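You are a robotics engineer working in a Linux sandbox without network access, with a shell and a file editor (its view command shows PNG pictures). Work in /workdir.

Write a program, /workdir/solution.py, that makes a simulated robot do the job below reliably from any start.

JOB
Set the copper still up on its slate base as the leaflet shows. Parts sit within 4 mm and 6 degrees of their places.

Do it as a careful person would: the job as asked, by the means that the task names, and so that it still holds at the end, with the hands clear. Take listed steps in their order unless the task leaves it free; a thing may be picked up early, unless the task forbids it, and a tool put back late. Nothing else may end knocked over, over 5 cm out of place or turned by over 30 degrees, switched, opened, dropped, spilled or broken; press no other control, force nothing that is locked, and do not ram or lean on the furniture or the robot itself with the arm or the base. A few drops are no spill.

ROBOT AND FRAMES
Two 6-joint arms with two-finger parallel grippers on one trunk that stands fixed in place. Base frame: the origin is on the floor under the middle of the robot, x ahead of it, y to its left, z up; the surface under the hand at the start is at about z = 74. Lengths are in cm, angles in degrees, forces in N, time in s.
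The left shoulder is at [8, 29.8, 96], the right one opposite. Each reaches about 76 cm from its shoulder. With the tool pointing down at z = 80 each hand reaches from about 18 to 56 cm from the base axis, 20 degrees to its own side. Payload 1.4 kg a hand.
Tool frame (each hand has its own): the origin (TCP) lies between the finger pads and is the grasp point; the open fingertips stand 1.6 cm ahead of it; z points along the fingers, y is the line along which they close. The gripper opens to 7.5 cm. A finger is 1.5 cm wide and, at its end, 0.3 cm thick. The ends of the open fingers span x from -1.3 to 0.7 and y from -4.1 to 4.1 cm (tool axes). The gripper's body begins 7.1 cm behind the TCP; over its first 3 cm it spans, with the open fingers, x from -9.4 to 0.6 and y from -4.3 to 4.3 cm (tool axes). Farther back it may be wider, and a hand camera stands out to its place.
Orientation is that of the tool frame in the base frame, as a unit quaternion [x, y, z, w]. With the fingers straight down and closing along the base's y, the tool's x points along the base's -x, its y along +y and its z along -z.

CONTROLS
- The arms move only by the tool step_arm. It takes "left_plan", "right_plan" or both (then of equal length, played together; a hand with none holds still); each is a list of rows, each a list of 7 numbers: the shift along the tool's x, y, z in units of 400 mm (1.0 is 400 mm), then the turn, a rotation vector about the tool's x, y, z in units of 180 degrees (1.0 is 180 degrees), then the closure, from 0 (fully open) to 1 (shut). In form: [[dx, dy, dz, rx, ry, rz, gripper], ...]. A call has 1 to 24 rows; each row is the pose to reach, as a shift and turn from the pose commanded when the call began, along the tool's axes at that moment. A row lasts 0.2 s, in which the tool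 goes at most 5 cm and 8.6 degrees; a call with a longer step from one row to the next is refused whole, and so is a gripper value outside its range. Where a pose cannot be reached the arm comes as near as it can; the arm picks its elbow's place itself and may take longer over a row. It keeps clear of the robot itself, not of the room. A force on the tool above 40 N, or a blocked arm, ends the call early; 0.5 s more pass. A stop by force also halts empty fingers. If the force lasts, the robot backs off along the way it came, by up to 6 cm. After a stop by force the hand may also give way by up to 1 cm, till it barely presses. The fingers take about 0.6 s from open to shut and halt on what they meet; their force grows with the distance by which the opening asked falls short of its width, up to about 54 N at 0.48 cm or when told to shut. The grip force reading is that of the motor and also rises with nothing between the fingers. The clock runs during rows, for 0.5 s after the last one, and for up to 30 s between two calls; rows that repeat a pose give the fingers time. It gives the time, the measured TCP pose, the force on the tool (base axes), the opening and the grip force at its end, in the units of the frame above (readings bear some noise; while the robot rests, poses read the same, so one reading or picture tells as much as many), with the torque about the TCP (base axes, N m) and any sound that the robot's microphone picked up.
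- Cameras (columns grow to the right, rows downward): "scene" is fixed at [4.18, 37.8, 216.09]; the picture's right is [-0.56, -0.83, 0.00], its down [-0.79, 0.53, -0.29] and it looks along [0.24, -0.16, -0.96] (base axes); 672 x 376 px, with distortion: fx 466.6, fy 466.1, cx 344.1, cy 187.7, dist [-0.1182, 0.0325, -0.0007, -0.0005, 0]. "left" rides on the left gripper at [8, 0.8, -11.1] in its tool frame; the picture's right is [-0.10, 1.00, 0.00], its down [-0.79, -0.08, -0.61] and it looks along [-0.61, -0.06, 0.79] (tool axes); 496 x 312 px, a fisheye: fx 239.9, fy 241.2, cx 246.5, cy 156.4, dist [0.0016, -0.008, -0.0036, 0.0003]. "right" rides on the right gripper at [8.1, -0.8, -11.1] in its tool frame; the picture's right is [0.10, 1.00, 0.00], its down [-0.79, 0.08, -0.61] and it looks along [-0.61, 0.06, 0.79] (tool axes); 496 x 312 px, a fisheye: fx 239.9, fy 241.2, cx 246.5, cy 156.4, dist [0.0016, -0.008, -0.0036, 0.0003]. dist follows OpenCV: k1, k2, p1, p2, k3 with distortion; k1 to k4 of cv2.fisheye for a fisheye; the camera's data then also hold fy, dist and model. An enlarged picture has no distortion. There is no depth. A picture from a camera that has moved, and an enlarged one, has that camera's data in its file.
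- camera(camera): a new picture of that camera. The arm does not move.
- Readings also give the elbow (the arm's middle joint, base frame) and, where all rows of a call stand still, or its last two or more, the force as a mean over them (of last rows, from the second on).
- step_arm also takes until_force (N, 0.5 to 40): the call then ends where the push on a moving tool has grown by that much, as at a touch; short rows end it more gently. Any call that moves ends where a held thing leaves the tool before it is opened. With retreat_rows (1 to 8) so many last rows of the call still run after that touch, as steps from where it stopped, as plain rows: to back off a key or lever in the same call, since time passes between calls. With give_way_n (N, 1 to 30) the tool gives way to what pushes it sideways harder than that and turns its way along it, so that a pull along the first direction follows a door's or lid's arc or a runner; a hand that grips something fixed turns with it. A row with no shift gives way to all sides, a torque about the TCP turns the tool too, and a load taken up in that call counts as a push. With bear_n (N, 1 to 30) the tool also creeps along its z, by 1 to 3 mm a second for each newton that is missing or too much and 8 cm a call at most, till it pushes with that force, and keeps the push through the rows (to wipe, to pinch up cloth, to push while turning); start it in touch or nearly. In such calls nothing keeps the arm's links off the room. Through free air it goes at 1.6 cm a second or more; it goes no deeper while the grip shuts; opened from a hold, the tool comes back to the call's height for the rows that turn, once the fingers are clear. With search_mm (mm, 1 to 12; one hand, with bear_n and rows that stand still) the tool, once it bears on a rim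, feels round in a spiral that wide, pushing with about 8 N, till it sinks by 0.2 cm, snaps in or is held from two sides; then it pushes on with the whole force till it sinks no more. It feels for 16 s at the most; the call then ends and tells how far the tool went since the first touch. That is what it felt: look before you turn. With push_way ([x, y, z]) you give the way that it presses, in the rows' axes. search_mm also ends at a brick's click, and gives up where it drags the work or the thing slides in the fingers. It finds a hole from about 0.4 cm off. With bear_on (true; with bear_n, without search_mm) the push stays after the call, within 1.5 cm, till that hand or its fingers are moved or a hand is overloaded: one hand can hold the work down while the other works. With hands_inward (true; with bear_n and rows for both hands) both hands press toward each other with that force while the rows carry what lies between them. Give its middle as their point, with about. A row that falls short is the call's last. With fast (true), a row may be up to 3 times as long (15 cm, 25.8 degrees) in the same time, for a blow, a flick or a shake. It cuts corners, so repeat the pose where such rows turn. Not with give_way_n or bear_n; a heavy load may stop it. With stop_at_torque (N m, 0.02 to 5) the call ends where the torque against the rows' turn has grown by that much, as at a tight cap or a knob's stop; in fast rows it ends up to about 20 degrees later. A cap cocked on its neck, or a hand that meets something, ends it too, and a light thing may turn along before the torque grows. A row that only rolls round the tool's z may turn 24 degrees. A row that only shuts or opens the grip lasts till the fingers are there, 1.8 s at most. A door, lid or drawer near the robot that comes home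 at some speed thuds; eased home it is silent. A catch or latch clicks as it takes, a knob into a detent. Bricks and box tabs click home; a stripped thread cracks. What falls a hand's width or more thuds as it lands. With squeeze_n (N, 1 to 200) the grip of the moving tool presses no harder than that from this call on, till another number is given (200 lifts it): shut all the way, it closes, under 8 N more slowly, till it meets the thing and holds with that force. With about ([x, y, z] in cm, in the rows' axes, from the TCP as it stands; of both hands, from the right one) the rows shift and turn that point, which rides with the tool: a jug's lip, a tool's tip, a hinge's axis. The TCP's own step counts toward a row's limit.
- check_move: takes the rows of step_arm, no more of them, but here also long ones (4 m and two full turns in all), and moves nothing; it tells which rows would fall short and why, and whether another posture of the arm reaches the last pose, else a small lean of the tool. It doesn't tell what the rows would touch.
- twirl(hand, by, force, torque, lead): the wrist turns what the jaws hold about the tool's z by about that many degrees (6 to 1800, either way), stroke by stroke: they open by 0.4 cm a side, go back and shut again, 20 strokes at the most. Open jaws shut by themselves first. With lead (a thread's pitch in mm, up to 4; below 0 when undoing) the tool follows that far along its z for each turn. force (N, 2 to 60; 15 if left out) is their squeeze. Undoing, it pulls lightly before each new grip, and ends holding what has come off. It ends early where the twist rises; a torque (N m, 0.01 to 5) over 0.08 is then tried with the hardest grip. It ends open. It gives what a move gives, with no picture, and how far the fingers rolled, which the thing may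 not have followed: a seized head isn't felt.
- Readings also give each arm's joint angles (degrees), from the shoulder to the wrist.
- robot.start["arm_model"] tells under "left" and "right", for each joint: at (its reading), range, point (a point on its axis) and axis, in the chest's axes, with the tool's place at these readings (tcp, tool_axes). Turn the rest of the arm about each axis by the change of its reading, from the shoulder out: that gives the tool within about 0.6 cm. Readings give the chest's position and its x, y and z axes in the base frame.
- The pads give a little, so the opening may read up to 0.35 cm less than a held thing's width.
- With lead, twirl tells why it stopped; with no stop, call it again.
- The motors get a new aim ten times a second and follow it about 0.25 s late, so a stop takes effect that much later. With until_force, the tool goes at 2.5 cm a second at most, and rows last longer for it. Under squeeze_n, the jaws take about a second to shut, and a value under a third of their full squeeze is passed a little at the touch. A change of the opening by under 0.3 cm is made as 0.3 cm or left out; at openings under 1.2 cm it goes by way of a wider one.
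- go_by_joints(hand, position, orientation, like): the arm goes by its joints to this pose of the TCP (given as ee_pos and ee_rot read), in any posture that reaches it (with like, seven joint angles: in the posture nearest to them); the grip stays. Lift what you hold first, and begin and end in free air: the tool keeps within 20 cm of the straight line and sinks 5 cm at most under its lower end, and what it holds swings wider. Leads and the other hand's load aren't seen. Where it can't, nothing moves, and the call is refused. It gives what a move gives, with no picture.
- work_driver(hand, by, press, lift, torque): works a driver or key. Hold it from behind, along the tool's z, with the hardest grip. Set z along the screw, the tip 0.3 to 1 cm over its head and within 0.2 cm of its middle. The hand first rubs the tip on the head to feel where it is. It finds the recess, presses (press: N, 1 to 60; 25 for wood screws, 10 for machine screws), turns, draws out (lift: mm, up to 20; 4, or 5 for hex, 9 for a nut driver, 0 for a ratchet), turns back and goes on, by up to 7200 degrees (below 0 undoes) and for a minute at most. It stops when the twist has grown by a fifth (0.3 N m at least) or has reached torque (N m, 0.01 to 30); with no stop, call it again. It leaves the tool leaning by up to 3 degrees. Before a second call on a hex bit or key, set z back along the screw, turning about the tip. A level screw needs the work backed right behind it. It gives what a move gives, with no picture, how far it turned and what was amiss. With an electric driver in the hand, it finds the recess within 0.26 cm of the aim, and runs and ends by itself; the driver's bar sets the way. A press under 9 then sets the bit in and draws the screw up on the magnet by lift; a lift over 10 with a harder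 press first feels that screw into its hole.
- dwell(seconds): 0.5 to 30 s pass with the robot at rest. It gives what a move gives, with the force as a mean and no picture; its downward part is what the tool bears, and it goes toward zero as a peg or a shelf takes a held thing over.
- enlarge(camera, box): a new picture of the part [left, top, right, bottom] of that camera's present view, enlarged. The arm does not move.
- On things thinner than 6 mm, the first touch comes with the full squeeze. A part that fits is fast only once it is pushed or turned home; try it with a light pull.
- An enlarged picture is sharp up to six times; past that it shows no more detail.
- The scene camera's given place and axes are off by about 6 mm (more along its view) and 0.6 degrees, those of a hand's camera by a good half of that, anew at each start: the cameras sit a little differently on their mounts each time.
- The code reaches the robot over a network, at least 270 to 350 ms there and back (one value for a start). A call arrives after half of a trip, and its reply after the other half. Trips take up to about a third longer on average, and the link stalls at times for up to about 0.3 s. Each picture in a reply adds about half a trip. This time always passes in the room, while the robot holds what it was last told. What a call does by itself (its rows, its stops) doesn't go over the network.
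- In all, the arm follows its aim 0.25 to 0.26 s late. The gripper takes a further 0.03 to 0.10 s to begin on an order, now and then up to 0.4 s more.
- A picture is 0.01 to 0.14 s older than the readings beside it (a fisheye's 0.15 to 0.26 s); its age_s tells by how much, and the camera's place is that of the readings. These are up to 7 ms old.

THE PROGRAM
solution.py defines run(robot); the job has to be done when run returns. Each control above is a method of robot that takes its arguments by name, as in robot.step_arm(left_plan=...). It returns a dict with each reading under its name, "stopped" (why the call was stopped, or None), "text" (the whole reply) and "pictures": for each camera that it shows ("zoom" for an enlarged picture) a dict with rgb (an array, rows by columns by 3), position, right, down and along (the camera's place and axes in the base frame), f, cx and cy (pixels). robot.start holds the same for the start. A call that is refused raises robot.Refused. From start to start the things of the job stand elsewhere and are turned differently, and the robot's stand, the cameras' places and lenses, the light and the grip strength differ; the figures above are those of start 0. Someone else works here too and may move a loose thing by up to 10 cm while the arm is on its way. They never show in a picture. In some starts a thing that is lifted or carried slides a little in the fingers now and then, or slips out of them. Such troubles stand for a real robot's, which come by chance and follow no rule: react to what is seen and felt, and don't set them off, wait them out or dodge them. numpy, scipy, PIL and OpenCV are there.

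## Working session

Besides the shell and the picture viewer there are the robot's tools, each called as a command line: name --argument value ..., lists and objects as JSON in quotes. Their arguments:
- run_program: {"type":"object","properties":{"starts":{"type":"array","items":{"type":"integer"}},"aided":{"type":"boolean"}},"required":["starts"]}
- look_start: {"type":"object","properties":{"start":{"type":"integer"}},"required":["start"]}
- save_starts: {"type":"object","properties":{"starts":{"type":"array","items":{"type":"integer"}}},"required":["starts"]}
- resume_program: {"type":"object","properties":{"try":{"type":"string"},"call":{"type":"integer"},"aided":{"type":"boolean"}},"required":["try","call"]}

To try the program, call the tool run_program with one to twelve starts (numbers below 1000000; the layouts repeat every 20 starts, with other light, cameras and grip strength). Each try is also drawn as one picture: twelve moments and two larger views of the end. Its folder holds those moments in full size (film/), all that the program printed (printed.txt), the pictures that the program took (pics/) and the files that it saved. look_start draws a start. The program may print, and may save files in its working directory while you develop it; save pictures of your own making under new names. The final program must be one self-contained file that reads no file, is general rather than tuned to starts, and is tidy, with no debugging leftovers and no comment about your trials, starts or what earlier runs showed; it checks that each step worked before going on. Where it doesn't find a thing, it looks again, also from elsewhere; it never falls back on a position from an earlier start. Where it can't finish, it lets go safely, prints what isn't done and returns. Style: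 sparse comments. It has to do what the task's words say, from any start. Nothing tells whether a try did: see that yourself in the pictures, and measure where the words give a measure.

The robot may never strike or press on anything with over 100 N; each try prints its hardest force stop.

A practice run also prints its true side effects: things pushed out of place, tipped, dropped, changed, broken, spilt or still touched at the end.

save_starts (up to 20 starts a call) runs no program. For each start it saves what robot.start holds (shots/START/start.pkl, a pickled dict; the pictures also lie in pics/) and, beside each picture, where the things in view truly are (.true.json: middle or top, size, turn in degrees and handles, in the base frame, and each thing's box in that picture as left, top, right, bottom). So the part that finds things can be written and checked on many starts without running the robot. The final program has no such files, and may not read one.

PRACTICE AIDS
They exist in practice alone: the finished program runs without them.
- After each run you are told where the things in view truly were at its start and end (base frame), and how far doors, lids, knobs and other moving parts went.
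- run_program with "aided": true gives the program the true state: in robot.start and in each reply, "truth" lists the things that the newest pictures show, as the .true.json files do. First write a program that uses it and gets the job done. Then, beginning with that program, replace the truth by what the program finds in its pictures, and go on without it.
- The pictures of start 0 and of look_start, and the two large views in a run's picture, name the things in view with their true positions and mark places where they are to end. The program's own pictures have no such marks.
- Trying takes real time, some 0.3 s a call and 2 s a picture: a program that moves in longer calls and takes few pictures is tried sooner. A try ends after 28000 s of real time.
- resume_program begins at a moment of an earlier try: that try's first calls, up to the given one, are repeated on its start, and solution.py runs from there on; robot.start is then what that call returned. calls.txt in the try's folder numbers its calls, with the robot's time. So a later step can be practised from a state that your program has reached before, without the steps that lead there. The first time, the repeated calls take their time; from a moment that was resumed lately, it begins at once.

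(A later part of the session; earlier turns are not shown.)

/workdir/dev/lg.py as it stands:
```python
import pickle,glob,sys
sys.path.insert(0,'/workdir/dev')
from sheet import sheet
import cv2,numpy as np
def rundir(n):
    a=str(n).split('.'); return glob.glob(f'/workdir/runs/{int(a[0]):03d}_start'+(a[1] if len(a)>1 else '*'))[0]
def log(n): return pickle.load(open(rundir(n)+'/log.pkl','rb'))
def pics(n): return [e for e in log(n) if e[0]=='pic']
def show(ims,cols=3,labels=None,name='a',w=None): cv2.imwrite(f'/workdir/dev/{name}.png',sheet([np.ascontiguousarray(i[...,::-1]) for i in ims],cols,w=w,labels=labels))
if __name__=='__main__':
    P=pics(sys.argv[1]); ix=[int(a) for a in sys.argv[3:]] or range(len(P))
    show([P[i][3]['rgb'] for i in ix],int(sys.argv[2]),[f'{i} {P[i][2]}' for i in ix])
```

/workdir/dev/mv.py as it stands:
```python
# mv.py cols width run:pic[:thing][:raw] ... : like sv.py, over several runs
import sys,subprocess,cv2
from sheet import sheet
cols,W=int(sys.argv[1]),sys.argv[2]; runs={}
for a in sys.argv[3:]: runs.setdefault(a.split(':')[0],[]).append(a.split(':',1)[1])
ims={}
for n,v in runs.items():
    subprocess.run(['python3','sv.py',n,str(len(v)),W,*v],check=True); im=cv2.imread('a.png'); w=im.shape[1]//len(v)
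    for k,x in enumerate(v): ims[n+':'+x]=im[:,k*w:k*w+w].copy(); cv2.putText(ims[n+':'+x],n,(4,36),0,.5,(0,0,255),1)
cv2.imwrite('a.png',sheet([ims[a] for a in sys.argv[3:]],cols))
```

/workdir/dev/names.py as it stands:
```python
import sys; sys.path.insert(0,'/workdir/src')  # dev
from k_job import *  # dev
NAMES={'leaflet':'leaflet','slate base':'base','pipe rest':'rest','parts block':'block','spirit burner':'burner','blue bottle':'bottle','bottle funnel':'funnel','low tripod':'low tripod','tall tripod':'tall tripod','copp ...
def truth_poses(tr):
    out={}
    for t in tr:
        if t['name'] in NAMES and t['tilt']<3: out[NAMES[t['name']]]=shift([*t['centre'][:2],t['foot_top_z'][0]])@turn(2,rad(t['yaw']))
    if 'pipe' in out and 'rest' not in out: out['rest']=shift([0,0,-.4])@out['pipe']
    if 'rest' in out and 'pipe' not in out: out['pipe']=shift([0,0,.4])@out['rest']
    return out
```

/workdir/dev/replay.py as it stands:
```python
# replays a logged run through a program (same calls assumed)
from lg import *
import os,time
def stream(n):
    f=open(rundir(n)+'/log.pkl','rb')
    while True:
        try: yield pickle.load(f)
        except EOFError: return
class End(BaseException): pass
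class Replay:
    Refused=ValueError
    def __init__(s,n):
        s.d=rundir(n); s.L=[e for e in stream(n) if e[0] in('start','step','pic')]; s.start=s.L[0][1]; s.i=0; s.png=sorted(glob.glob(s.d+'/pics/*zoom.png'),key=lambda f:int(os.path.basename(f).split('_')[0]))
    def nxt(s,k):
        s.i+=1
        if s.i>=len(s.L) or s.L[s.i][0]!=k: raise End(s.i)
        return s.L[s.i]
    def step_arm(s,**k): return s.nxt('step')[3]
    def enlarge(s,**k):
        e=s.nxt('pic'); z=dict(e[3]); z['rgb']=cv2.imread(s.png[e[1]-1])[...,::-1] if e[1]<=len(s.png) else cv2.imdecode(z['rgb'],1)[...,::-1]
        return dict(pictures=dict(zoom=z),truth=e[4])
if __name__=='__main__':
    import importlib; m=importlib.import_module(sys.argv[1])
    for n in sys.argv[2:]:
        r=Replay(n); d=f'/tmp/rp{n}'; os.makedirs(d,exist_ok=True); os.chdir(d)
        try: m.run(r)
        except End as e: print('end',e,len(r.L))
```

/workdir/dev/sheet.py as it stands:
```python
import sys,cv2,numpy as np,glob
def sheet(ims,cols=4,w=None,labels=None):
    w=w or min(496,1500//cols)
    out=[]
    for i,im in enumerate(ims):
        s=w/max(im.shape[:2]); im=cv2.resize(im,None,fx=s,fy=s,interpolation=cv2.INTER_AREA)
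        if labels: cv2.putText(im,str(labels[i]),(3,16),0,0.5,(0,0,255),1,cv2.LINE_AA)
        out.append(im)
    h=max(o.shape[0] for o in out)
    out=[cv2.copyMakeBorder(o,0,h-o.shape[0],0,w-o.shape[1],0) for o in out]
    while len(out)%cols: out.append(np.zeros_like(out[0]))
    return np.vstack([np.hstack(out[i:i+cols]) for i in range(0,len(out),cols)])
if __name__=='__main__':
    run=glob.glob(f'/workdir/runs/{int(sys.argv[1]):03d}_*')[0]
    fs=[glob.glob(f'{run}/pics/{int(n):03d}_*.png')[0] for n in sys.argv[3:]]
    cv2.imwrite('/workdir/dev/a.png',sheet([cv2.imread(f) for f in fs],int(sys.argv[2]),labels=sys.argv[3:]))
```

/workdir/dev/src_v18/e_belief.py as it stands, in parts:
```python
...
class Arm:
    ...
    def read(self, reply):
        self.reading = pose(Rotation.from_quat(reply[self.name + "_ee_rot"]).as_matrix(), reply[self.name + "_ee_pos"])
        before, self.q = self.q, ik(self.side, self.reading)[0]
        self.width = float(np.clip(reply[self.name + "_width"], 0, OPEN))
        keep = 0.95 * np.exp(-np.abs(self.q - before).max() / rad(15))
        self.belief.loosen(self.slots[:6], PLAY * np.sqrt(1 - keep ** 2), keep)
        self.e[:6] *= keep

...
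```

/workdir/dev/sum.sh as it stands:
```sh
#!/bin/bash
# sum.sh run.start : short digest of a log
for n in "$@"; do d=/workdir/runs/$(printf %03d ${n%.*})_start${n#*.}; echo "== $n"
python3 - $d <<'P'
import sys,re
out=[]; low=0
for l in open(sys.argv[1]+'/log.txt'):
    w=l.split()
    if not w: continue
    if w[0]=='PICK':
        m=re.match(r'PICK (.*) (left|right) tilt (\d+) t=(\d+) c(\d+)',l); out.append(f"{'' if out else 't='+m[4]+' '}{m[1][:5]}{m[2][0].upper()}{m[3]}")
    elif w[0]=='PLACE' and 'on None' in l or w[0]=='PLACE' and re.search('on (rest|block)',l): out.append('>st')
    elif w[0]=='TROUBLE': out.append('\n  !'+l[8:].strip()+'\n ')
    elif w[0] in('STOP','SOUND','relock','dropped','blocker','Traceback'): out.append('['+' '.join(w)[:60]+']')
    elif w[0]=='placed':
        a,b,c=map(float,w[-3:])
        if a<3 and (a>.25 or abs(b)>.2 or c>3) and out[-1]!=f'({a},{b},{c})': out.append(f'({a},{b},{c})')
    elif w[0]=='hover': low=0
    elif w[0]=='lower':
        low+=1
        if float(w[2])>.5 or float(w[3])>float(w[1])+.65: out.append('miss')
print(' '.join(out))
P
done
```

run_program --starts '[61,62,63,69,70,73,78,74,79,64]' --aided true

```text
start 61: the program ran to its end; ended at 1599 s after 725 calls; force stops 0; side effects: none; picture: runs/020_start61/film.png
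truly, at the start (base frame, cm): slate base middle [58.5, 4.8, 75.2], turned -93.0 degrees; spirit burner middle [30.5, 43.3, 75.8], turned 124.0 degrees; low tripod middle [41.3, 39.4, 76.7], turned 119.0 degrees; copper pot middle [62.6, 25.8, 77.3], turned -82.0 degrees; steam plate middle [26.3, 16.9, 75.3], turned 150.0 degrees; copper column middle [57.6, 41.2, 76.9], turned -91.0 degrees; lavender basket middle [29.4, -9.6, 76.2], turned 123.0 degrees; copper dome middle [50.3, 58.3, 76.9], turned 22.0 degrees; blue bottle middle [51.9, -42.4, 76.7], turned -110.0 degrees; bottle funnel middle [45.1, -6.6, 75.6], turned 84.0 degrees; tall tripod middle [54.0, -31.0, 78.9], turned -147.0 degrees; cooling bucket middle [54.5, -18.1, 77.5], turned -53.0 degrees; cooling coil middle [43.0, -32.7, 78.9], turned 68.0 degrees; swan-neck pipe middle [41.6, 7.3, 78.0], turned -105.0 degrees; dial thermometer middle [43.6, -13.2, 75.3], turned 155.0 degrees; parts block middle [34.0, -25.0, 75.0], turned -90.0 degrees
truly, at the end (base frame, cm): slate base middle [58.5, 4.8, 75.2], turned -93.0 degrees; spirit burner middle [58.7, 11.2, 77.6], turned 11.0 degrees; low tripod middle [58.7, 11.2, 78.5], turned 147.0 degrees; copper pot middle [58.8, 11.2, 83.8], turned -96.0 degrees; steam plate middle [58.9, 11.2, 87.1], turned -143.0 degrees; copper column middle [58.8, 11.2, 89.2], turned -125.0 degrees; lavender basket middle [58.9, 11.2, 91.1], turned 178.0 degrees; copper dome middle [58.8, 11.1, 94.2], turned -22.0 degrees; blue bottle middle [58.2, -1.7, 78.5], turned -64.0 degrees; bottle funnel middle [58.2, -1.6, 81.8], turned -41.0 degrees; tall tripod middle [58.1, -1.8, 80.7], turned -92.0 degrees; cooling bucket middle [58.1, -1.8, 88.4], turned 38.0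 degrees; cooling coil middle [58.2, -1.8, 88.9], turned 2.0 degrees; swan-neck pipe middle [58.5, 4.7, 96.4], turned -93.0 degrees; dial thermometer middle [58.9, 11.2, 99.9], turned 147.0 degrees; parts block middle [34.0, -25.0, 75.0], turned -90.0 degrees
The still is set up.
1599 120

start 62: the program ran to its end; ended at 755 s after 287 calls; force stops 0; side effects: none; picture: runs/020_start62/film.png
truly, at the start (base frame, cm): slate base middle [51.0, -6.7, 75.2], turned -92.0 degrees; spirit burner middle [31.1, 13.2, 75.8], turned 5.0 degrees; low tripod middle [34.2, 21.4, 76.7], turned -125.0 degrees; copper pot middle [42.3, 34.8, 77.3], turned 122.0 degrees; steam plate middle [46.2, 18.8, 75.3], turned -44.0 degrees; copper column middle [62.6, 28.3, 76.9], turned -56.0 degrees; lavender basket middle [53.6, 32.3, 76.2], turned 41.0 degrees; copper dome middle [28.4, 37.5, 76.9], turned 90.0 degrees; blue bottle middle [40.8, -6.1, 76.7], turned 152.0 degrees; bottle funnel middle [49.4, -48.0, 75.6], turned -174.0 degrees; tall tripod middle [46.0, -34.2, 78.9], turned 113.0 degrees; cooling bucket middle [61.7, -38.5, 77.5], turned -34.0 degrees; cooling coil middle [67.8, -14.0, 78.9], turned -67.0 degrees; swan-neck pipe middle [32.6, -3.0, 78.0], turned -91.0 degrees; dial thermometer middle [55.7, -25.6, 75.3], turned 30.0 degrees; pipe rest middle [32.6, -3.0, 76.3], turned -91.0 degrees
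truly, at the end (base frame, cm): slate base middle [51.0, -6.7, 75.2], turned -92.0 degrees; spirit burner middle [51.1, -0.2, 77.6], turned 53.0 degrees; low tripod middle [34.2, 21.4, 76.7], turned -125.0 degrees; copper pot middle [42.3, 34.8, 77.3], turned 122.0 degrees; steam plate middle [46.2, 18.8, 75.3], turned -44.0 degrees; copper column middle [62.6, 28.3, 76.9], turned -56.0 degrees; lavender basket middle [53.6, 32.3, 76.2], turned 41.0 degrees; copper dome middle [28.4, 37.5, 76.9], turned 90.0 degrees; blue bottle middle [50.7, -13.3, 78.5], turned -93.0 degrees; bottle funnel middle [62.9, -46.7, 75.6], turned -57.0 degrees; tall tripod middle [46.0, -34.2, 78.9], turned 113.0 degrees; cooling bucket middle [61.7, -38.5, 77.5], turned -34.0 degrees; cooling coil middle [67.8, -14.0, 78.9], turned -67.0 degrees; swan-neck pipe middle [32.6, -3.0, 78.0], turned -91.0 degrees; dial thermometer middle [55.7, -25.6, 75.3], turned 30.0 degrees; parts block middle [34.0, -30.0, 75.0], turned -90.0 degrees
Stopped: not found: funnel
Not in place: funnel, low tripod, tall tripod, pot, bucket, steam plate, coil, column, basket, dome, pipe, thermometer
755 142

start 63: the program ran to its end; ended at 1782 s after 756 calls; force stops 0; side effects: none; picture: runs/020_start63/film.png
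truly, at the start (base frame, cm): slate base middle [47.7, -7.2, 75.2], turned 171.0 degrees; spirit burner middle [29.1, 34.4, 75.8], turned 1.0 degrees; low tripod middle [49.8, 12.8, 76.7], turned 39.0 degrees; copper pot middle [52.2, 38.4, 77.3], turned -167.0 degrees; steam plate middle [23.6, 16.0, 75.3], turned 31.0 degrees; copper column middle [35.3, 43.4, 76.9], turned -112.0 degrees; lavender basket middle [33.6, 12.1, 76.2], turned 38.0 degrees; copper dome middle [38.9, 28.0, 76.9], turned -81.0 degrees; blue bottle middle [58.8, -20.3, 76.7], turned 118.0 degrees; bottle funnel middle [60.9, -27.7, 75.6], turned 86.0 degrees; tall tripod middle [42.7, -29.1, 78.9], turned -22.0 degrees; cooling bucket middle [55.1, -40.1, 77.5], turned -80.0 degrees; cooling coil middle [44.0, -40.0, 78.9], turned -97.0 degrees; swan-neck pipe middle [27.7, -18.2, 78.0], turned -103.0 degrees; dial thermometer middle [40.7, -50.5, 75.3], turned -165.0 degrees; pipe rest middle [27.7, -18.2, 76.3], turned -103.0 degrees
truly, at the end (base frame, cm): slate base middle [47.7, -7.2, 75.2], turned 171.0 degrees; spirit burner middle [54.2, -8.2, 77.6], turned -128.0 degrees; low tripod middle [54.0, -8.3, 78.5], turned 31.0 degrees; copper pot middle [54.0, -8.2, 83.8], turned -165.0 degrees; steam plate middle [53.9, -8.2, 87.1], turned -31.0 degrees; copper column middle [53.9, -8.2, 89.2], turned 128.0 degrees; lavender basket middle [53.9, -8.2, 91.1], turned 17.0 degrees; copper dome middle [53.9, -8.2, 94.2], turned -115.0 degrees; blue bottle middle [41.2, -6.2, 78.5], turned -172.0 degrees; bottle funnel middle [41.2, -6.2, 81.8], turned -173.0 degrees; tall tripod middle [41.2, -6.2, 80.7], turned 51.0 degrees; cooling bucket middle [41.2, -6.2, 88.4], turned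 -57.0 degrees; cooling coil middle [41.2, -6.2, 88.9], turned -5.0 degrees; swan-neck pipe middle [33.3, -18.1, 76.4], turned -106.0 degrees; dial thermometer middle [40.7, -50.5, 75.3], turned -165.0 degrees; parts block middle [29.0, -40.0, 75.0], turned -90.0 degrees
Stopped: not found: pipe
Not in place: pipe, thermometer
1782 232

start 69: the program ran to its end; ended at 1361 s after 621 calls; force stops 0; side effects: none; picture: runs/020_start69/film.png
truly, at the start (base frame, cm): slate base middle [43.2, -1.3, 75.2], turned -81.0 degrees; spirit burner middle [26.4, 36.2, 75.8], turned 86.0 degrees; low tripod middle [56.3, 38.7, 76.7], turned -82.0 degrees; copper pot middle [51.3, 20.2, 77.3], turned -169.0 degrees; steam plate middle [58.1, 30.9, 75.3], turned 8.0 degrees; copper column middle [35.2, 19.2, 76.9], turned 136.0 degrees; lavender basket middle [47.7, 47.2, 76.2], turned 25.0 degrees; copper dome middle [36.3, 31.9, 76.9], turned 7.0 degrees; blue bottle middle [40.1, -33.3, 76.7], turned 97.0 degrees; bottle funnel middle [30.3, -44.5, 75.6], turned 133.0 degrees; tall tripod middle [64.4, -22.0, 78.9], turned 73.0 degrees; cooling bucket middle [41.6, -22.2, 77.5], turned -153.0 degrees; cooling coil middle [29.2, -11.1, 78.9], turned -29.0 degrees; swan-neck pipe middle [30.4, 3.0, 78.0], turned -89.0 degrees; dial thermometer middle [52.5, -47.0, 75.3], turned -178.0 degrees; parts block middle [29.0, -30.0, 75.0], turned -90.0 degrees
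truly, at the end (base frame, cm): slate base middle [43.2, -1.3, 75.2], turned -81.0 degrees; spirit burner middle [42.2, 5.1, 77.6], turned 15.0 degrees; low tripod middle [42.1, 5.0, 78.5], turned 159.0 degrees; copper pot middle [42.1, 5.0, 83.8], turned -62.0 degrees; steam plate middle [42.1, 4.9, 87.1], turned -14.0 degrees; copper column middle [42.2, 4.9, 89.2], turned 144.0 degrees; lavender basket middle [42.2, 4.9, 91.1], turned 23.0 degrees; copper dome middle [42.1, 5.0, 94.2], turned 36.0 degrees; blue bottle middle [44.2, -7.8, 78.5], turned 106.0 degrees; bottle funnel middle [44.2, -7.7, 81.8], turned -132.0 degrees; tall tripod middle [44.2, -7.8, 80.7], turned 39.0 degrees; cooling bucket middle [44.3, -7.8, 88.4], turned 164.0 degrees; cooling coil middle [44.2, -7.8, 88.9], turned -108.0 degrees; swan-neck pipe middle [43.1, -1.4, 96.4], turned -81.0 degrees; dial thermometer middle [42.1, 5.1, 99.9], turned -159.0 degrees; parts block middle [29.0, -30.0, 75.0], turned -90.0 degrees
The still is set up.
1361 116

start 70: the program ran to its end; ended at 646 s after 235 calls; force stops 0; side effects: none; picture: runs/020_start70/film.png
truly, at the start (base frame, cm): slate base middle [53.7, 9.8, 75.2], turned 177.0 degrees; spirit burner middle [31.8, 27.0, 75.8], turned 167.0 degrees; low tripod middle [41.6, 39.0, 76.7], turned 163.0 degrees; copper pot middle [41.9, 27.0, 77.3], turned 132.0 degrees; steam plate middle [51.2, 55.3, 75.3], turned 100.0 degrees; copper column middle [31.6, 56.0, 76.9], turned 163.0 degrees; lavender basket middle [60.7, 36.9, 76.2], turned 100.0 degrees; copper dome middle [57.1, 26.3, 76.9], turned -157.0 degrees; blue bottle middle [41.6, -8.5, 76.7], turned 14.0 degrees; bottle funnel middle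 [46.5, -35.3, 75.6], turned -177.0 degrees; tall tripod middle [61.7, -4.9, 78.9], turned 126.0 degrees; cooling bucket middle [54.5, -14.2, 77.5], turned 75.0 degrees; cooling coil middle [59.7, -23.1, 78.9], turned 59.0 degrees; swan-neck pipe middle [33.0, -3.7, 78.0], turned -74.0 degrees; dial thermometer middle [55.6, -29.6, 75.3], turned -174.0 degrees; parts block middle [34.0, -25.0, 75.0], turned -90.0 degrees
truly, at the end (base frame, cm): slate base middle [53.7, 9.8, 75.2], turned 177.0 degrees; spirit burner middle [60.1, 9.6, 77.6], turned -127.0 degrees; low tripod middle [41.6, 39.0, 76.7], turned 163.0 degrees; copper pot middle [41.9, 27.0, 77.3], turned 132.0 degrees; steam plate middle [51.2, 55.3, 75.3], turned 100.0 degrees; copper column middle [31.6, 56.0, 76.9], turned 163.0 degrees; lavender basket middle [60.7, 36.9, 76.2], turned 100.0 degrees; copper dome middle [57.1, 26.3, 76.9], turned -157.0 degrees; blue bottle middle [47.2, 10.2, 78.5], turned 103.0 degrees; bottle funnel middle [45.2, -27.9, 75.2], turned -173.0 degrees; tall tripod middle [61.7, -4.9, 78.9], turned 126.0 degrees; cooling bucket middle [54.5, -14.2, 77.5], turned 75.0 degrees; cooling coil middle [59.7, -23.1, 78.9], turned 59.0 degrees; swan-neck pipe middle [33.0, -3.7, 78.0], turned -74.0 degrees; dial thermometer middle [55.6, -29.6, 75.3], turned -174.0 degrees; parts block middle [34.0, -25.0, 75.0], turned -90.0 degrees
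Stopped: not found: funnel
Not in place: funnel, low tripod, tall tripod, pot, bucket, steam plate, coil, column, basket, dome, pipe, thermometer
646 134

start 73: the program ran to its end; ended at 1739 s after 785 calls; force stops 0; side effects: none; picture: runs/020_start73/film.png
truly, at the start (base frame, cm): slate base middle [60.3, -0.6, 75.2], turned 6.0 degrees; spirit burner middle [48.9, 55.7, 75.8], turned 77.0 degrees; low tripod middle [45.9, 43.0, 76.7], turned 127.0 degrees; copper pot middle [36.8, 23.9, 77.3], turned 109.0 degrees; steam plate middle [59.7, 27.4, 75.3], turned -107.0 degrees; copper column middle [33.8, 42.3, 76.9], turned 125.0 degrees; lavender basket middle [63.5, 42.6, 76.2], turned 172.0 degrees; copper dome middle [50.3, 21.2, 76.9], turned -79.0 degrees; blue bottle middle [64.2, -21.2, 76.7], turned 178.0 degrees; bottle funnel middle [50.9, -30.5, 75.6], turned -38.0 degrees; tall tripod middle [45.3, -14.8, 78.9], turned 157.0 degrees; cooling bucket middle [30.7, -8.7, 77.5], turned -68.0 degrees; cooling coil middle [51.1, -45.0, 78.9], turned -93.0 degrees; swan-neck pipe middle [40.2, 4.1, 78.0], turned -99.0 degrees; dial thermometer middle [67.1, -30.6, 75.3], turned -102.0 degrees; parts block middle [34.0, -25.0, 75.0], turned -90.0 degrees
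truly, at the end (base frame, cm): slate base middle [60.3, -0.6, 75.2], turned 6.0 degrees; spirit burner middle [53.9, -1.3, 77.6], turned 40.0 degrees; low tripod middle [53.8, -1.3, 78.5], turned 129.0 degrees; copper pot middle [53.8, -1.4, 83.8], turned 27.0 degrees; copper column middle [53.8, -1.3, 89.2], turned 134.0 degrees; lavender basket middle [53.8, -1.4, 91.1], turned 132.0 degrees; copper dome middle [53.8, -1.3, 94.2], turned -69.0 degrees; blue bottle middle [66.7, 0.1, 78.5], turned 162.0 degrees; bottle funnel middle [66.7, 0.1, 81.8], turned -43.0 degrees; tall tripod middle [66.7, 0.0, 80.7], turned 127.0 degrees; cooling bucket middle [66.8, 0.0, 88.4], turned -113.0 degrees; cooling coil middle [66.8, 0.1, 88.9], turned -110.0 degrees; swan-neck pipe middle [60.3, -0.6, 96.4], turned 7.0 degrees; dial thermometer middle [53.9, -1.3, 99.9], turned 139.0 degrees; parts block middle [34.0, -25.0, 75.0], turned -90.0 degrees
The still is set up.
1739 119

start 78: the program ran to its end; ended at 1394 s after 643 calls; force stops 0; side effects: none; picture: runs/020_start78/film.png
truly, at the start (base frame, cm): slate base middle [56.4, 4.3, 75.2], turned 179.0 degrees; spirit burner middle [39.4, 47.6, 75.8], turned -77.0 degrees; low tripod middle [31.4, 50.6, 76.7], turned 61.0 degrees; copper pot middle [54.3, 35.4, 77.3], turned -108.0 degrees; steam plate middle [32.6, 37.4, 75.3], turned -85.0 degrees; copper column middle [42.7, 23.2, 76.9], turned -96.0 degrees; lavender basket middle [53.9, 24.0, 76.2], turned 160.0 degrees; copper dome middle [54.6, 46.6, 76.9], turned -63.0 degrees; blue bottle middle [37.9, -0.9, 76.7], turned -68.0 degrees; bottle funnel middle [33.8, -41.9, 75.6], turned -156.0 degrees; tall tripod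 middle [48.3, -40.7, 78.9], turned 95.0 degrees; cooling bucket middle [68.0, -8.5, 77.5], turned -167.0 degrees; cooling coil middle [44.3, -16.0, 78.9], turned -12.0 degrees; swan-neck pipe middle [31.5, 8.4, 78.0], turned -89.0 degrees; dial thermometer middle [31.6, -9.0, 75.3], turned -159.0 degrees; parts block middle [34.0, -25.0, 75.0], turned -90.0 degrees
truly, at the end (base frame, cm): slate base middle [56.4, 4.3, 75.2], turned 179.0 degrees; spirit burner middle [62.9, 4.1, 77.6], turned -78.0 degrees; low tripod middle [62.8, 4.2, 78.5], turned 178.0 degrees; copper pot middle [62.7, 4.1, 83.8], turned -119.0 degrees; steam plate middle [62.7, 4.2, 87.1], turned 134.0 degrees; copper column middle [62.8, 4.1, 89.2], turned -76.0 degrees; copper dome middle [62.8, 4.1, 94.2], turned 44.0 degrees; blue bottle middle [49.9, 4.5, 78.5], turned -89.0 degrees; bottle funnel middle [49.9, 4.5, 81.8], turned -27.0 degrees; tall tripod middle [50.0, 4.5, 80.7], turned 180.0 degrees; cooling bucket middle [50.0, 4.4, 88.4], turned -155.0 degrees; cooling coil middle [50.0, 4.5, 88.9], turned 16.0 degrees; swan-neck pipe middle [56.4, 4.3, 96.4], turned 178.0 degrees; dial thermometer middle [62.9, 4.1, 99.9], turned 169.0 degrees; parts block middle [34.0, -25.0, 75.0], turned -90.0 degrees
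The still is set up.
1394 99

start 74: the program ran to its end; ended at 1461 s after 703 calls; force stops 0; side effects: none; picture: runs/020_start74/film.png
truly, at the start (base frame, cm): slate base middle [64.2, -1.7, 75.2], turned 86.0 degrees; spirit burner middle [52.8, 57.1, 75.8], turned 37.0 degrees; low tripod middle [46.6, 28.2, 76.7], turned 72.0 degrees; copper pot middle [61.9, 54.0, 77.3], turned 179.0 degrees; steam plate middle [37.9, 49.1, 75.3], turned 79.0 degrees; copper column middle [36.3, 34.4, 76.9], turned 171.0 degrees; lavender basket middle [49.3, 5.8, 76.2], turned -106.0 degrees; copper dome middle [54.5, 38.3, 76.9], turned -35.0 degrees; blue bottle middle [77.0, -23.9, 76.7], turned 51.0 degrees; bottle funnel middle [58.7, -29.1, 75.6], turned -165.0 degrees; tall tripod middle [47.9, -12.5, 78.9], turned 102.0 degrees; cooling bucket middle [34.3, -41.3, 77.5], turned 28.0 degrees; cooling coil middle [48.4, -30.8, 78.9], turned -94.0 degrees; swan-neck pipe middle [41.3, 8.7, 78.0], turned -96.0 degrees; dial thermometer middle [56.3, -20.1, 75.3], turned -1.0 degrees; parts block middle [39.0, -25.0, 75.0], turned -90.0 degrees
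truly, at the end (base frame, cm): slate base middle [64.2, -1.7, 75.2], turned 86.0 degrees; spirit burner middle [63.8, -8.1, 77.6], turned -37.0 degrees; low tripod middle [63.7, -8.2, 78.5], turned 86.0 degrees; copper pot middle [63.7, -8.1, 83.8], turned 154.0 degrees; steam plate middle [63.7, -8.2, 87.1], turned -7.0 degrees; copper column middle [63.7, -8.2, 89.2], turned 126.0 degrees; lavender basket middle [63.8, -8.2, 91.1], turned -171.0 degrees; copper dome middle [63.7, -8.2, 94.2], turned -134.0 degrees; blue bottle middle [64.6, 4.8, 78.5], turned 96.0 degrees; bottle funnel middle [64.7, 4.8, 81.8], turned 151.0 degrees; tall tripod middle [64.6, 4.9, 80.7], turned 86.0 degrees; cooling bucket middle [64.7, 4.9, 88.4], turned 24.0 degrees; cooling coil middle [64.7, 4.8, 88.9], turned -98.0 degrees; swan-neck pipe middle [64.2, -1.7, 96.4], turned 86.0 degrees; dial thermometer middle [63.7, -8.2, 99.9], turned -36.0 degrees; parts block middle [39.0, -25.0, 75.0], turned -90.0 degrees
The still is set up.
1461 84

start 79: the program ran to its end; ended at 832 s after 332 calls; force stops 0; side effects: none; picture: runs/020_start79/film.png
truly, at the start (base frame, cm): slate base middle [60.3, 2.7, 75.2], turned -70.0 degrees; spirit burner middle [54.4, 38.9, 75.8], turned -139.0 degrees; low tripod middle [45.0, 29.2, 76.7], turned 112.0 degrees; copper pot middle [58.8, 25.2, 77.3], turned 68.0 degrees; steam plate middle [33.8, 9.5, 75.3], turned 172.0 degrees; copper column middle [36.5, 42.6, 76.9], turned 17.0 degrees; lavender basket middle [41.5, 9.4, 76.2], turned 149.0 degrees; copper dome middle [56.3, 51.8, 76.9], turned 139.0 degrees; blue bottle middle [55.0, -15.9, 76.7], turned 174.0 degrees; bottle funnel middle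 [45.6, -5.4, 75.6], turned -118.0 degrees; tall tripod middle [60.9, -24.6, 78.9], turned -125.0 degrees; cooling bucket middle [74.7, -16.5, 77.5], turned 99.0 degrees; cooling coil middle [43.1, -45.9, 78.9], turned -18.0 degrees; swan-neck pipe middle [36.6, -4.3, 78.0], turned -76.0 degrees; dial thermometer middle [51.6, -33.9, 75.3], turned 25.0 degrees; parts block middle [39.0, -25.0, 75.0], turned -90.0 degrees
truly, at the end (base frame, cm): slate base middle [60.3, 2.7, 75.2], turned -70.0 degrees; spirit burner middle [58.0, 8.7, 77.6], turned -121.0 degrees; low tripod middle [57.9, 8.8, 78.5], turned 51.0 degrees; copper pot middle [57.8, 8.8, 83.8], turned 17.0 degrees; steam plate middle [33.8, 9.5, 75.3], turned 172.0 degrees; copper column middle [36.5, 42.6, 76.9], turned 17.0 degrees; lavender basket middle [41.5, 9.4, 76.2], turned 149.0 degrees; copper dome middle [56.3, 51.8, 76.9], turned 139.0 degrees; blue bottle middle [62.6, -3.3, 78.5], turned -167.0 degrees; bottle funnel middle [62.6, -3.4, 81.8], turned 171.0 degrees; tall tripod middle [62.5, -3.4, 80.7], turned -69.0 degrees; cooling bucket middle [81.1, -12.0, 76.9], turned 68.0 degrees; cooling coil middle [43.1, -45.9, 78.9], turned -18.0 degrees; swan-neck pipe middle [36.6, -4.3, 78.0], turned -76.0 degrees; dial thermometer middle [51.6, -33.9, 75.3], turned 25.0 degrees; parts block middle [39.0, -25.0, 75.0], turned -90.0 degrees
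Stopped: the bucket would not be seated
Not in place: bucket, steam plate, coil, column, basket, dome, pipe, thermometer
832 158

start 64: the program ran to its end; ended at 2337 s after 1271 calls; force stops 0; side effects: still pipe is still touched; picture: runs/020_start64/film.png
truly, at the start (base frame, cm): slate base middle [59.5, 15.3, 75.2], turned -7.0 degrees; spirit burner middle [31.9, 17.3, 75.8], turned -142.0 degrees; low tripod middle [63.7, 44.5, 76.7], turned -28.0 degrees; copper pot middle [37.5, 32.3, 77.3], turned -142.0 degrees; steam plate middle [38.8, 43.9, 75.3], turned 11.0 degrees; copper column middle [40.4, 56.1, 76.9], turned -102.0 degrees; lavender basket middle [48.7, 27.8, 76.2], turned -84.0 degrees; copper dome middle [67.3, 61.4, 76.9], turned 101.0 degrees; blue bottle middle [60.2, 2.0, 76.7], turned 96.0 degrees; bottle funnel middle [48.4, 1.5, 75.6], turned -105.0 degrees; tall tripod middle [73.0, -30.7, 78.9], turned -118.0 degrees; cooling bucket middle [48.0, -22.2, 77.5], turned -125.0 degrees; cooling coil middle [33.5, -5.3, 78.9], turned -1.0 degrees; swan-neck pipe middle [39.5, 15.9, 78.0], turned -96.0 degrees; dial thermometer middle [47.4, -36.8, 75.3], turned -42.0 degrees; parts block middle [39.0, -15.0, 75.0], turned -90.0 degrees
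truly, at the end (base frame, cm): slate base middle [59.5, 15.3, 75.2], turned -7.0 degrees; spirit burner middle [53.2, 16.1, 77.6], turned -143.0 degrees; low tripod middle [53.1, 16.1, 78.5], turned -7.0 degrees; copper pot middle [53.0, 16.1, 83.8], turned -116.0 degrees; steam plate middle [53.0, 16.1, 87.1], turned -76.0 degrees; copper column middle [53.0, 16.1, 89.2], turned -117.0 degrees; copper dome middle [53.0, 16.0, 94.2], turned 113.0 degrees; blue bottle middle [66.0, 14.5, 78.5], turned 108.0 degrees; bottle funnel middle [66.0, 14.4, 81.8], turned -132.0 degrees; tall tripod middle [66.0, 14.3, 80.7], turned -127.0 degrees; cooling bucket middle [66.0, 14.3, 88.4], turned -36.0 degrees; cooling coil middle [65.9, 14.3, 88.9], turned 64.0 degrees; swan-neck pipe middle [33.9, 19.9, 80.8], turned -155.0 degrees; dial thermometer middle [47.4, -36.8, 75.3], turned -42.0 degrees; pipe rest middle [39.0, 16.0, 76.3], turned -96.0 degrees; parts block middle [39.0, -15.0, 75.0], turned -90.0 degrees
Stopped: the pipe would not be seated
Not in place: pipe, thermometer
2337 132
```

```bash
cd /workdir/dev; python3 - <<'E'
s=open('sum.sh').read()
s=s.replace("""elif w[0]=='TROUBLE': out.append('\\n  !'+l[8:].strip()+'\\n ')""","""elif w[0]=='TROUBLE': out.append('\\n  !'+re.sub(r'the |is not where it was|stopped in row|; the commanded pose is now the measured one| t=\\d+','',l[8:].strip())[:60])""").replace("in('STOP','SOUND',","in('SOUND',")
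open('sum.sh','w').write(s)
E
./sum.sh 20.{61,62,63,69,70,73,78,74,79,64} 2>&1 | cut -c1-200
```

```text
== 20.61
t=89 burneL35 bottlR35 miss funneR35 
  !induced c123 [dropped funnel] funneR65 low tL35 tall R45 potL35 buckeR45 
  !induced c290 [dropped bucket] buckeR45 steamL35 coilR55 
  ! 9 (right hand): held thing left tool c410 [dropped coil] coilR90 columL40 baskeL45 domeL45 pipeL51 thermL50 
  !thermometer  c622 thermR150 >st [SOUND heard: thud] 
  !induced c645 [dropped thermometer] thermR150 >st thermL60
== 20.62
t=100 burneL35 bottlR35 
  !bottle  c72 bottlR35 
  !induced c95 [dropped bottle] bottlR70 funneR35 [SOUND heard: thud] 
  !induced c156 [dropped funnel]
== 20.63
t=139 burneL55 bottlR35 funneR35 low tR40 tall R35 potL45 
  !induced c207 [dropped pot] potL45 buckeR35 [SOUND heard: thud] 
  ! 14 (right hand): held thing left tool c264 [dropped bucket] buckeR35 steamR35 coilR35 columL50 baskeR35 domeR55 pipeR30 
  ! 7 (right hand): held thing left tool c479 [dropped pipe] pipeR54 
  !induced c502 [dropped pipe] pipeR54 
  !pipe  c527 
  !pipe  c578 pipeR60 
  !pipe  c598
== 20.69
t=104 burneL35 bottlR35 funneR35 low tL35 [SOUND heard: thud] 
  !induced c133 [dropped low tripod] low tL130 >st low tR120 >st low tR50 tall R35 potL35 
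  ! 7 (left hand): held thing left tool c276 [dropped pot] potL35 [SOUND heard: thud] 
  !induced c297 [dropped pot] potL35 buckeR35 steamL35 coilR35 columR35 baskeL35 domeL35 pipeL47 thermR40
== 20.70
t=103 burneL35 bottlL35 funneR35 
  !funnel  c101
== 20.73
t=80 burneL35 
  !induced c41 [dropped burner] burneL50 bottlR55 [SOUND heard: thud] 
  !induced c101 [dropped bottle] bottlR55 funneR55 low tL35 tall R60 potL35 buckeL65 
  !induced c289 [dropped bucket] buckeR70 steamL40 coilR75 
  !induced c379 [dropped coil] coilR130 >st miss miss 
  !coil  c423 coilL75 columL40 baskeL45 domeL50 
  ! 6 (left hand): held thing left tool c536 [dropped dome] domeL50 pipeL59 [SOUND heard: thud] 
  !induced c582 [dropped pipe] pipeR96 
  !pipe  c608 pipeR87 thermR50 
  !induced c682 [dropped thermometer] thermR150 >st miss miss thermL60
== 20.78
t=88 burneL35 bottlL35 funneR35 low tL40 
  !induced c122 [dropped low tripod] low tL65 tall R35 potL45 buckeR50 
  !induced c251 [dropped bucket] buckeR65 steamL55 coilL35 columL50 baskeL50 domeL55 
  !induced c474 [dropped dome] domeL120 >st domeL85 pipeR56 thermL55 
  !induced c601 [dropped thermometer] thermL65
== 20.74
t=161 burneL35 >st burneR40 bottlR65 funneR55 low tR60 tall L55 potL65 buckeR60 steamL35 >st steamR45 coilR70 columR60 baskeR55 domeL70 
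  !induced c519 [dropped dome] domeL35 >st domeR55 pipeL47 >st pipeR61 thermR55
== 20.79
t=92 burneL35 
  !induced c48 [dropped burner] burneL35 bottlR40 funneR45 low tL35 tall R50 potL35 
  !pot  c228 potL50 buckeR60 [SOUND heard: thud] 
  !induced c282 [dropped bucket] 
  !bucket  c293 
  !bucket  c302 
  !bucket  c311 
  !bucket  c321
== 20.64
t=99 burneL35 [SOUND heard: thud] 
  !induced c48 [dropped burner] burneL25 bottlL40 funneL45 
  !funnel  c112 funneL50 low tL35 tall R80 potL35 
  !induced c250 [dropped pot] potL35 buckeL55 
  !induced c303 [dropped bucket] buckeL50 steamL35 coilL60 columL35 
  !induced c437 [dropped column] columL110 >st columR65 baskeL35 
  !induced c524 [dropped basket] baskeL35 domeL60 
  ! 6 (left hand): held thing left tool c571 [dropped dome] domeL65 pipeL47 
  !induced c634 [dropped pipe] pipeL88 >st pipeL88 >st miss miss 
  ! 7 (left hand): arm was blocked (forearm on something outsid >st miss 
  ! 7 (left hand): arm was blocked (forearm on something outsid >st 
  ! 9 (left hand): arm was blocked (forearm on something outsid >st miss 
  ! 7 (left hand): arm was blocked (forearm on something outsid >st miss 
  ! 6 (left hand): arm was blocked (forearm on something outsid >st miss 
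  ! 5 (left hand): arm was blocked (forearm on something outsid >st miss 
  ! 5 (left hand): arm was blocked (forearm on something outsid >st miss 
  ! 7 (left hand): arm was blocked (forearm on something outsid >st miss 
  ! 7 (left hand): arm was blocked (forearm on something outsid >st miss 
  ! 7 (left hand): arm was blocked (forearm on something outsid >st miss 
  ! 6 (left hand): arm was blocked (forearm on something outsid >st miss 
  ! 7 (left hand): arm was blocked (forearm on something outsid >st miss
```

```bash
cd /workdir/dev; cat > tr.py <<'E'
# tr.py run name : true poses of a thing in the pictures where they change
from replay import *
from names import *
def track(n,name,lo=0):
    last=None; out=[]
    for e in stream(n):
        if e[0]=='pic' and e[4] and e[1]>=lo:
            for t in e[4]:
                if NAMES.get(t['name'])==name:
                    s=(np.round(t['centre'],1).tolist(),t['tilt'],t['yaw'])
                    out.append(f'p{e[1]} {s}' if s!=last else f'{e[1]}'); last=s
    return ' '.join(out)
if __name__=='__main__': print(track(sys.argv[1],sys.argv[2],int(sys.argv[3]))[:int(sys.argv[4])])
E
python3 tr.py 20.70 funnel 34 400; grep -A12 "PICK funnel" ../runs/020_start70/log.txt | cut -c1-110;  grep "sighted funnel" ../runs/020_start70/log.txt | tail -n +2| head -8; python3 tr.py 20.62 funnel 58 300;  awk '/dropped funnel/{f=1} f' ../runs/020_start62/log.txt | grep "sighted" | cut -c1-70 | head -8
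```

```text
p34 ([46.5, -35.3, 75.6], 0, -177.0) 35 36 37 38 39 p40 ([45.2, -27.9, 75.2], 60, -173.0) 41 42 43 44 45 46 47 48 49 50 51 52 53 54 55 56 57 58 59 60 61 62 63 64 65 66 67 68 69 70 71 72 73 74 75 76 77 78 79 80 81 82 83 84 85 86 87 88 89 90 91 92 93 94 95 96 97 98 99 100 101
PICK funnel right tilt 35 t=230 c96 cpu 35
   p40 c100 funnel:4
   p41 c101 funnel:3
TROUBLE the funnel is not where it was t=243 c101
   p42 c107 thermo:42 block:75 coil:71 bucket:67
     sighted funnel 60 0.53 0.00 1.00 0 44.87 -27.93 75.55
   p42 c107
   p43 c109 block:78 thermo:46 coil:65 bucket:66 rest:88 pipe:81
     sighted thermometer 0 0.50 0.00 1.00 0 44.17 -28.56 75.34
   p43 c109
   p44 c111 thermo:53 coil:68
     sighted funnel 60 0.82 0.53 0.47 0 45.10 -27.05 74.77
   p44 c111
     sighted funnel 0 0.84 0.00 0.26 0 46.23 -34.55 75.52
     sighted funnel 0 0.72 0.00 1.00 1 46.18 -34.60 75.69
     sighted funnel 60 0.53 0.00 1.00 0 44.87 -27.93 75.55
     sighted funnel 60 0.82 0.53 0.47 0 45.10 -27.05 74.77
     sighted funnel 45 0.61 0.00 1.00 0 86.07 18.46 75.58
     sighted funnel 60 0.48 0.00 1.00 0 21.87 -31.37 75.17
     sighted funnel 120 0.48 0.00 1.00 0 85.86 18.92 76.38
     sighted funnel 95 0.85 0.00 0.61 0 22.45 4.94 75.78
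p58 ([62.9, -46.7, 75.6], 180, -57.0) 59 60 61 62 63 64 65 66 67 68 69 70 71 72 73 74 75 76 77 78 79 80 81 82 83 84 85 86 87 88 89 90 91 92 93 94 95 96 97 98 99 100 101 102 103 104 105 106 107 108 109 110 111 112 113 114
     sighted funnel 180 0.53 0.00 1.00 0 62.89 -46.99 75.67
     sighted thermometer 0 0.55 0.00 0.73 0 49.10 -13.91 77.15
     sighted funnel 180 0.56 0.00 1.00 0 62.93 -46.99 75.68
     sighted funnel 180 0.54 0.00 1.00 1 62.97 -47.05 75.65
     sighted thermometer 0 0.53 0.00 1.00 0 60.45 -46.97 75.30
     sighted funnel 60 0.57 0.00 1.00 0 22.30 -16.09 75.22
     sighted thermometer 0 0.50 0.00 0.74 0 50.73 1.14 77.20
     sighted funnel 70 0.46 0.00 0.90 0 17.07 -42.99 75.09
```

```bash
cd /workdir/dev; rm -f a.png; python3 mv.py 3 330 20.70:39:raw 20.70:40:raw 20.70:42:raw 20.70:43:raw 20.62:58:raw 20.62:61:raw; ls ../runs/020_start70/film; grep -n -i "moved\|someone" ../runs/020_start70/printed.txt | head -3
```

```text
00_0s.png
01_25s.png
02_64s.png
03_89s.png
04_116s.png
05_152s.png
06_205s.png
07_256s.png
08_321s.png
09_406s.png
10_542s.png
11_646s.png
```

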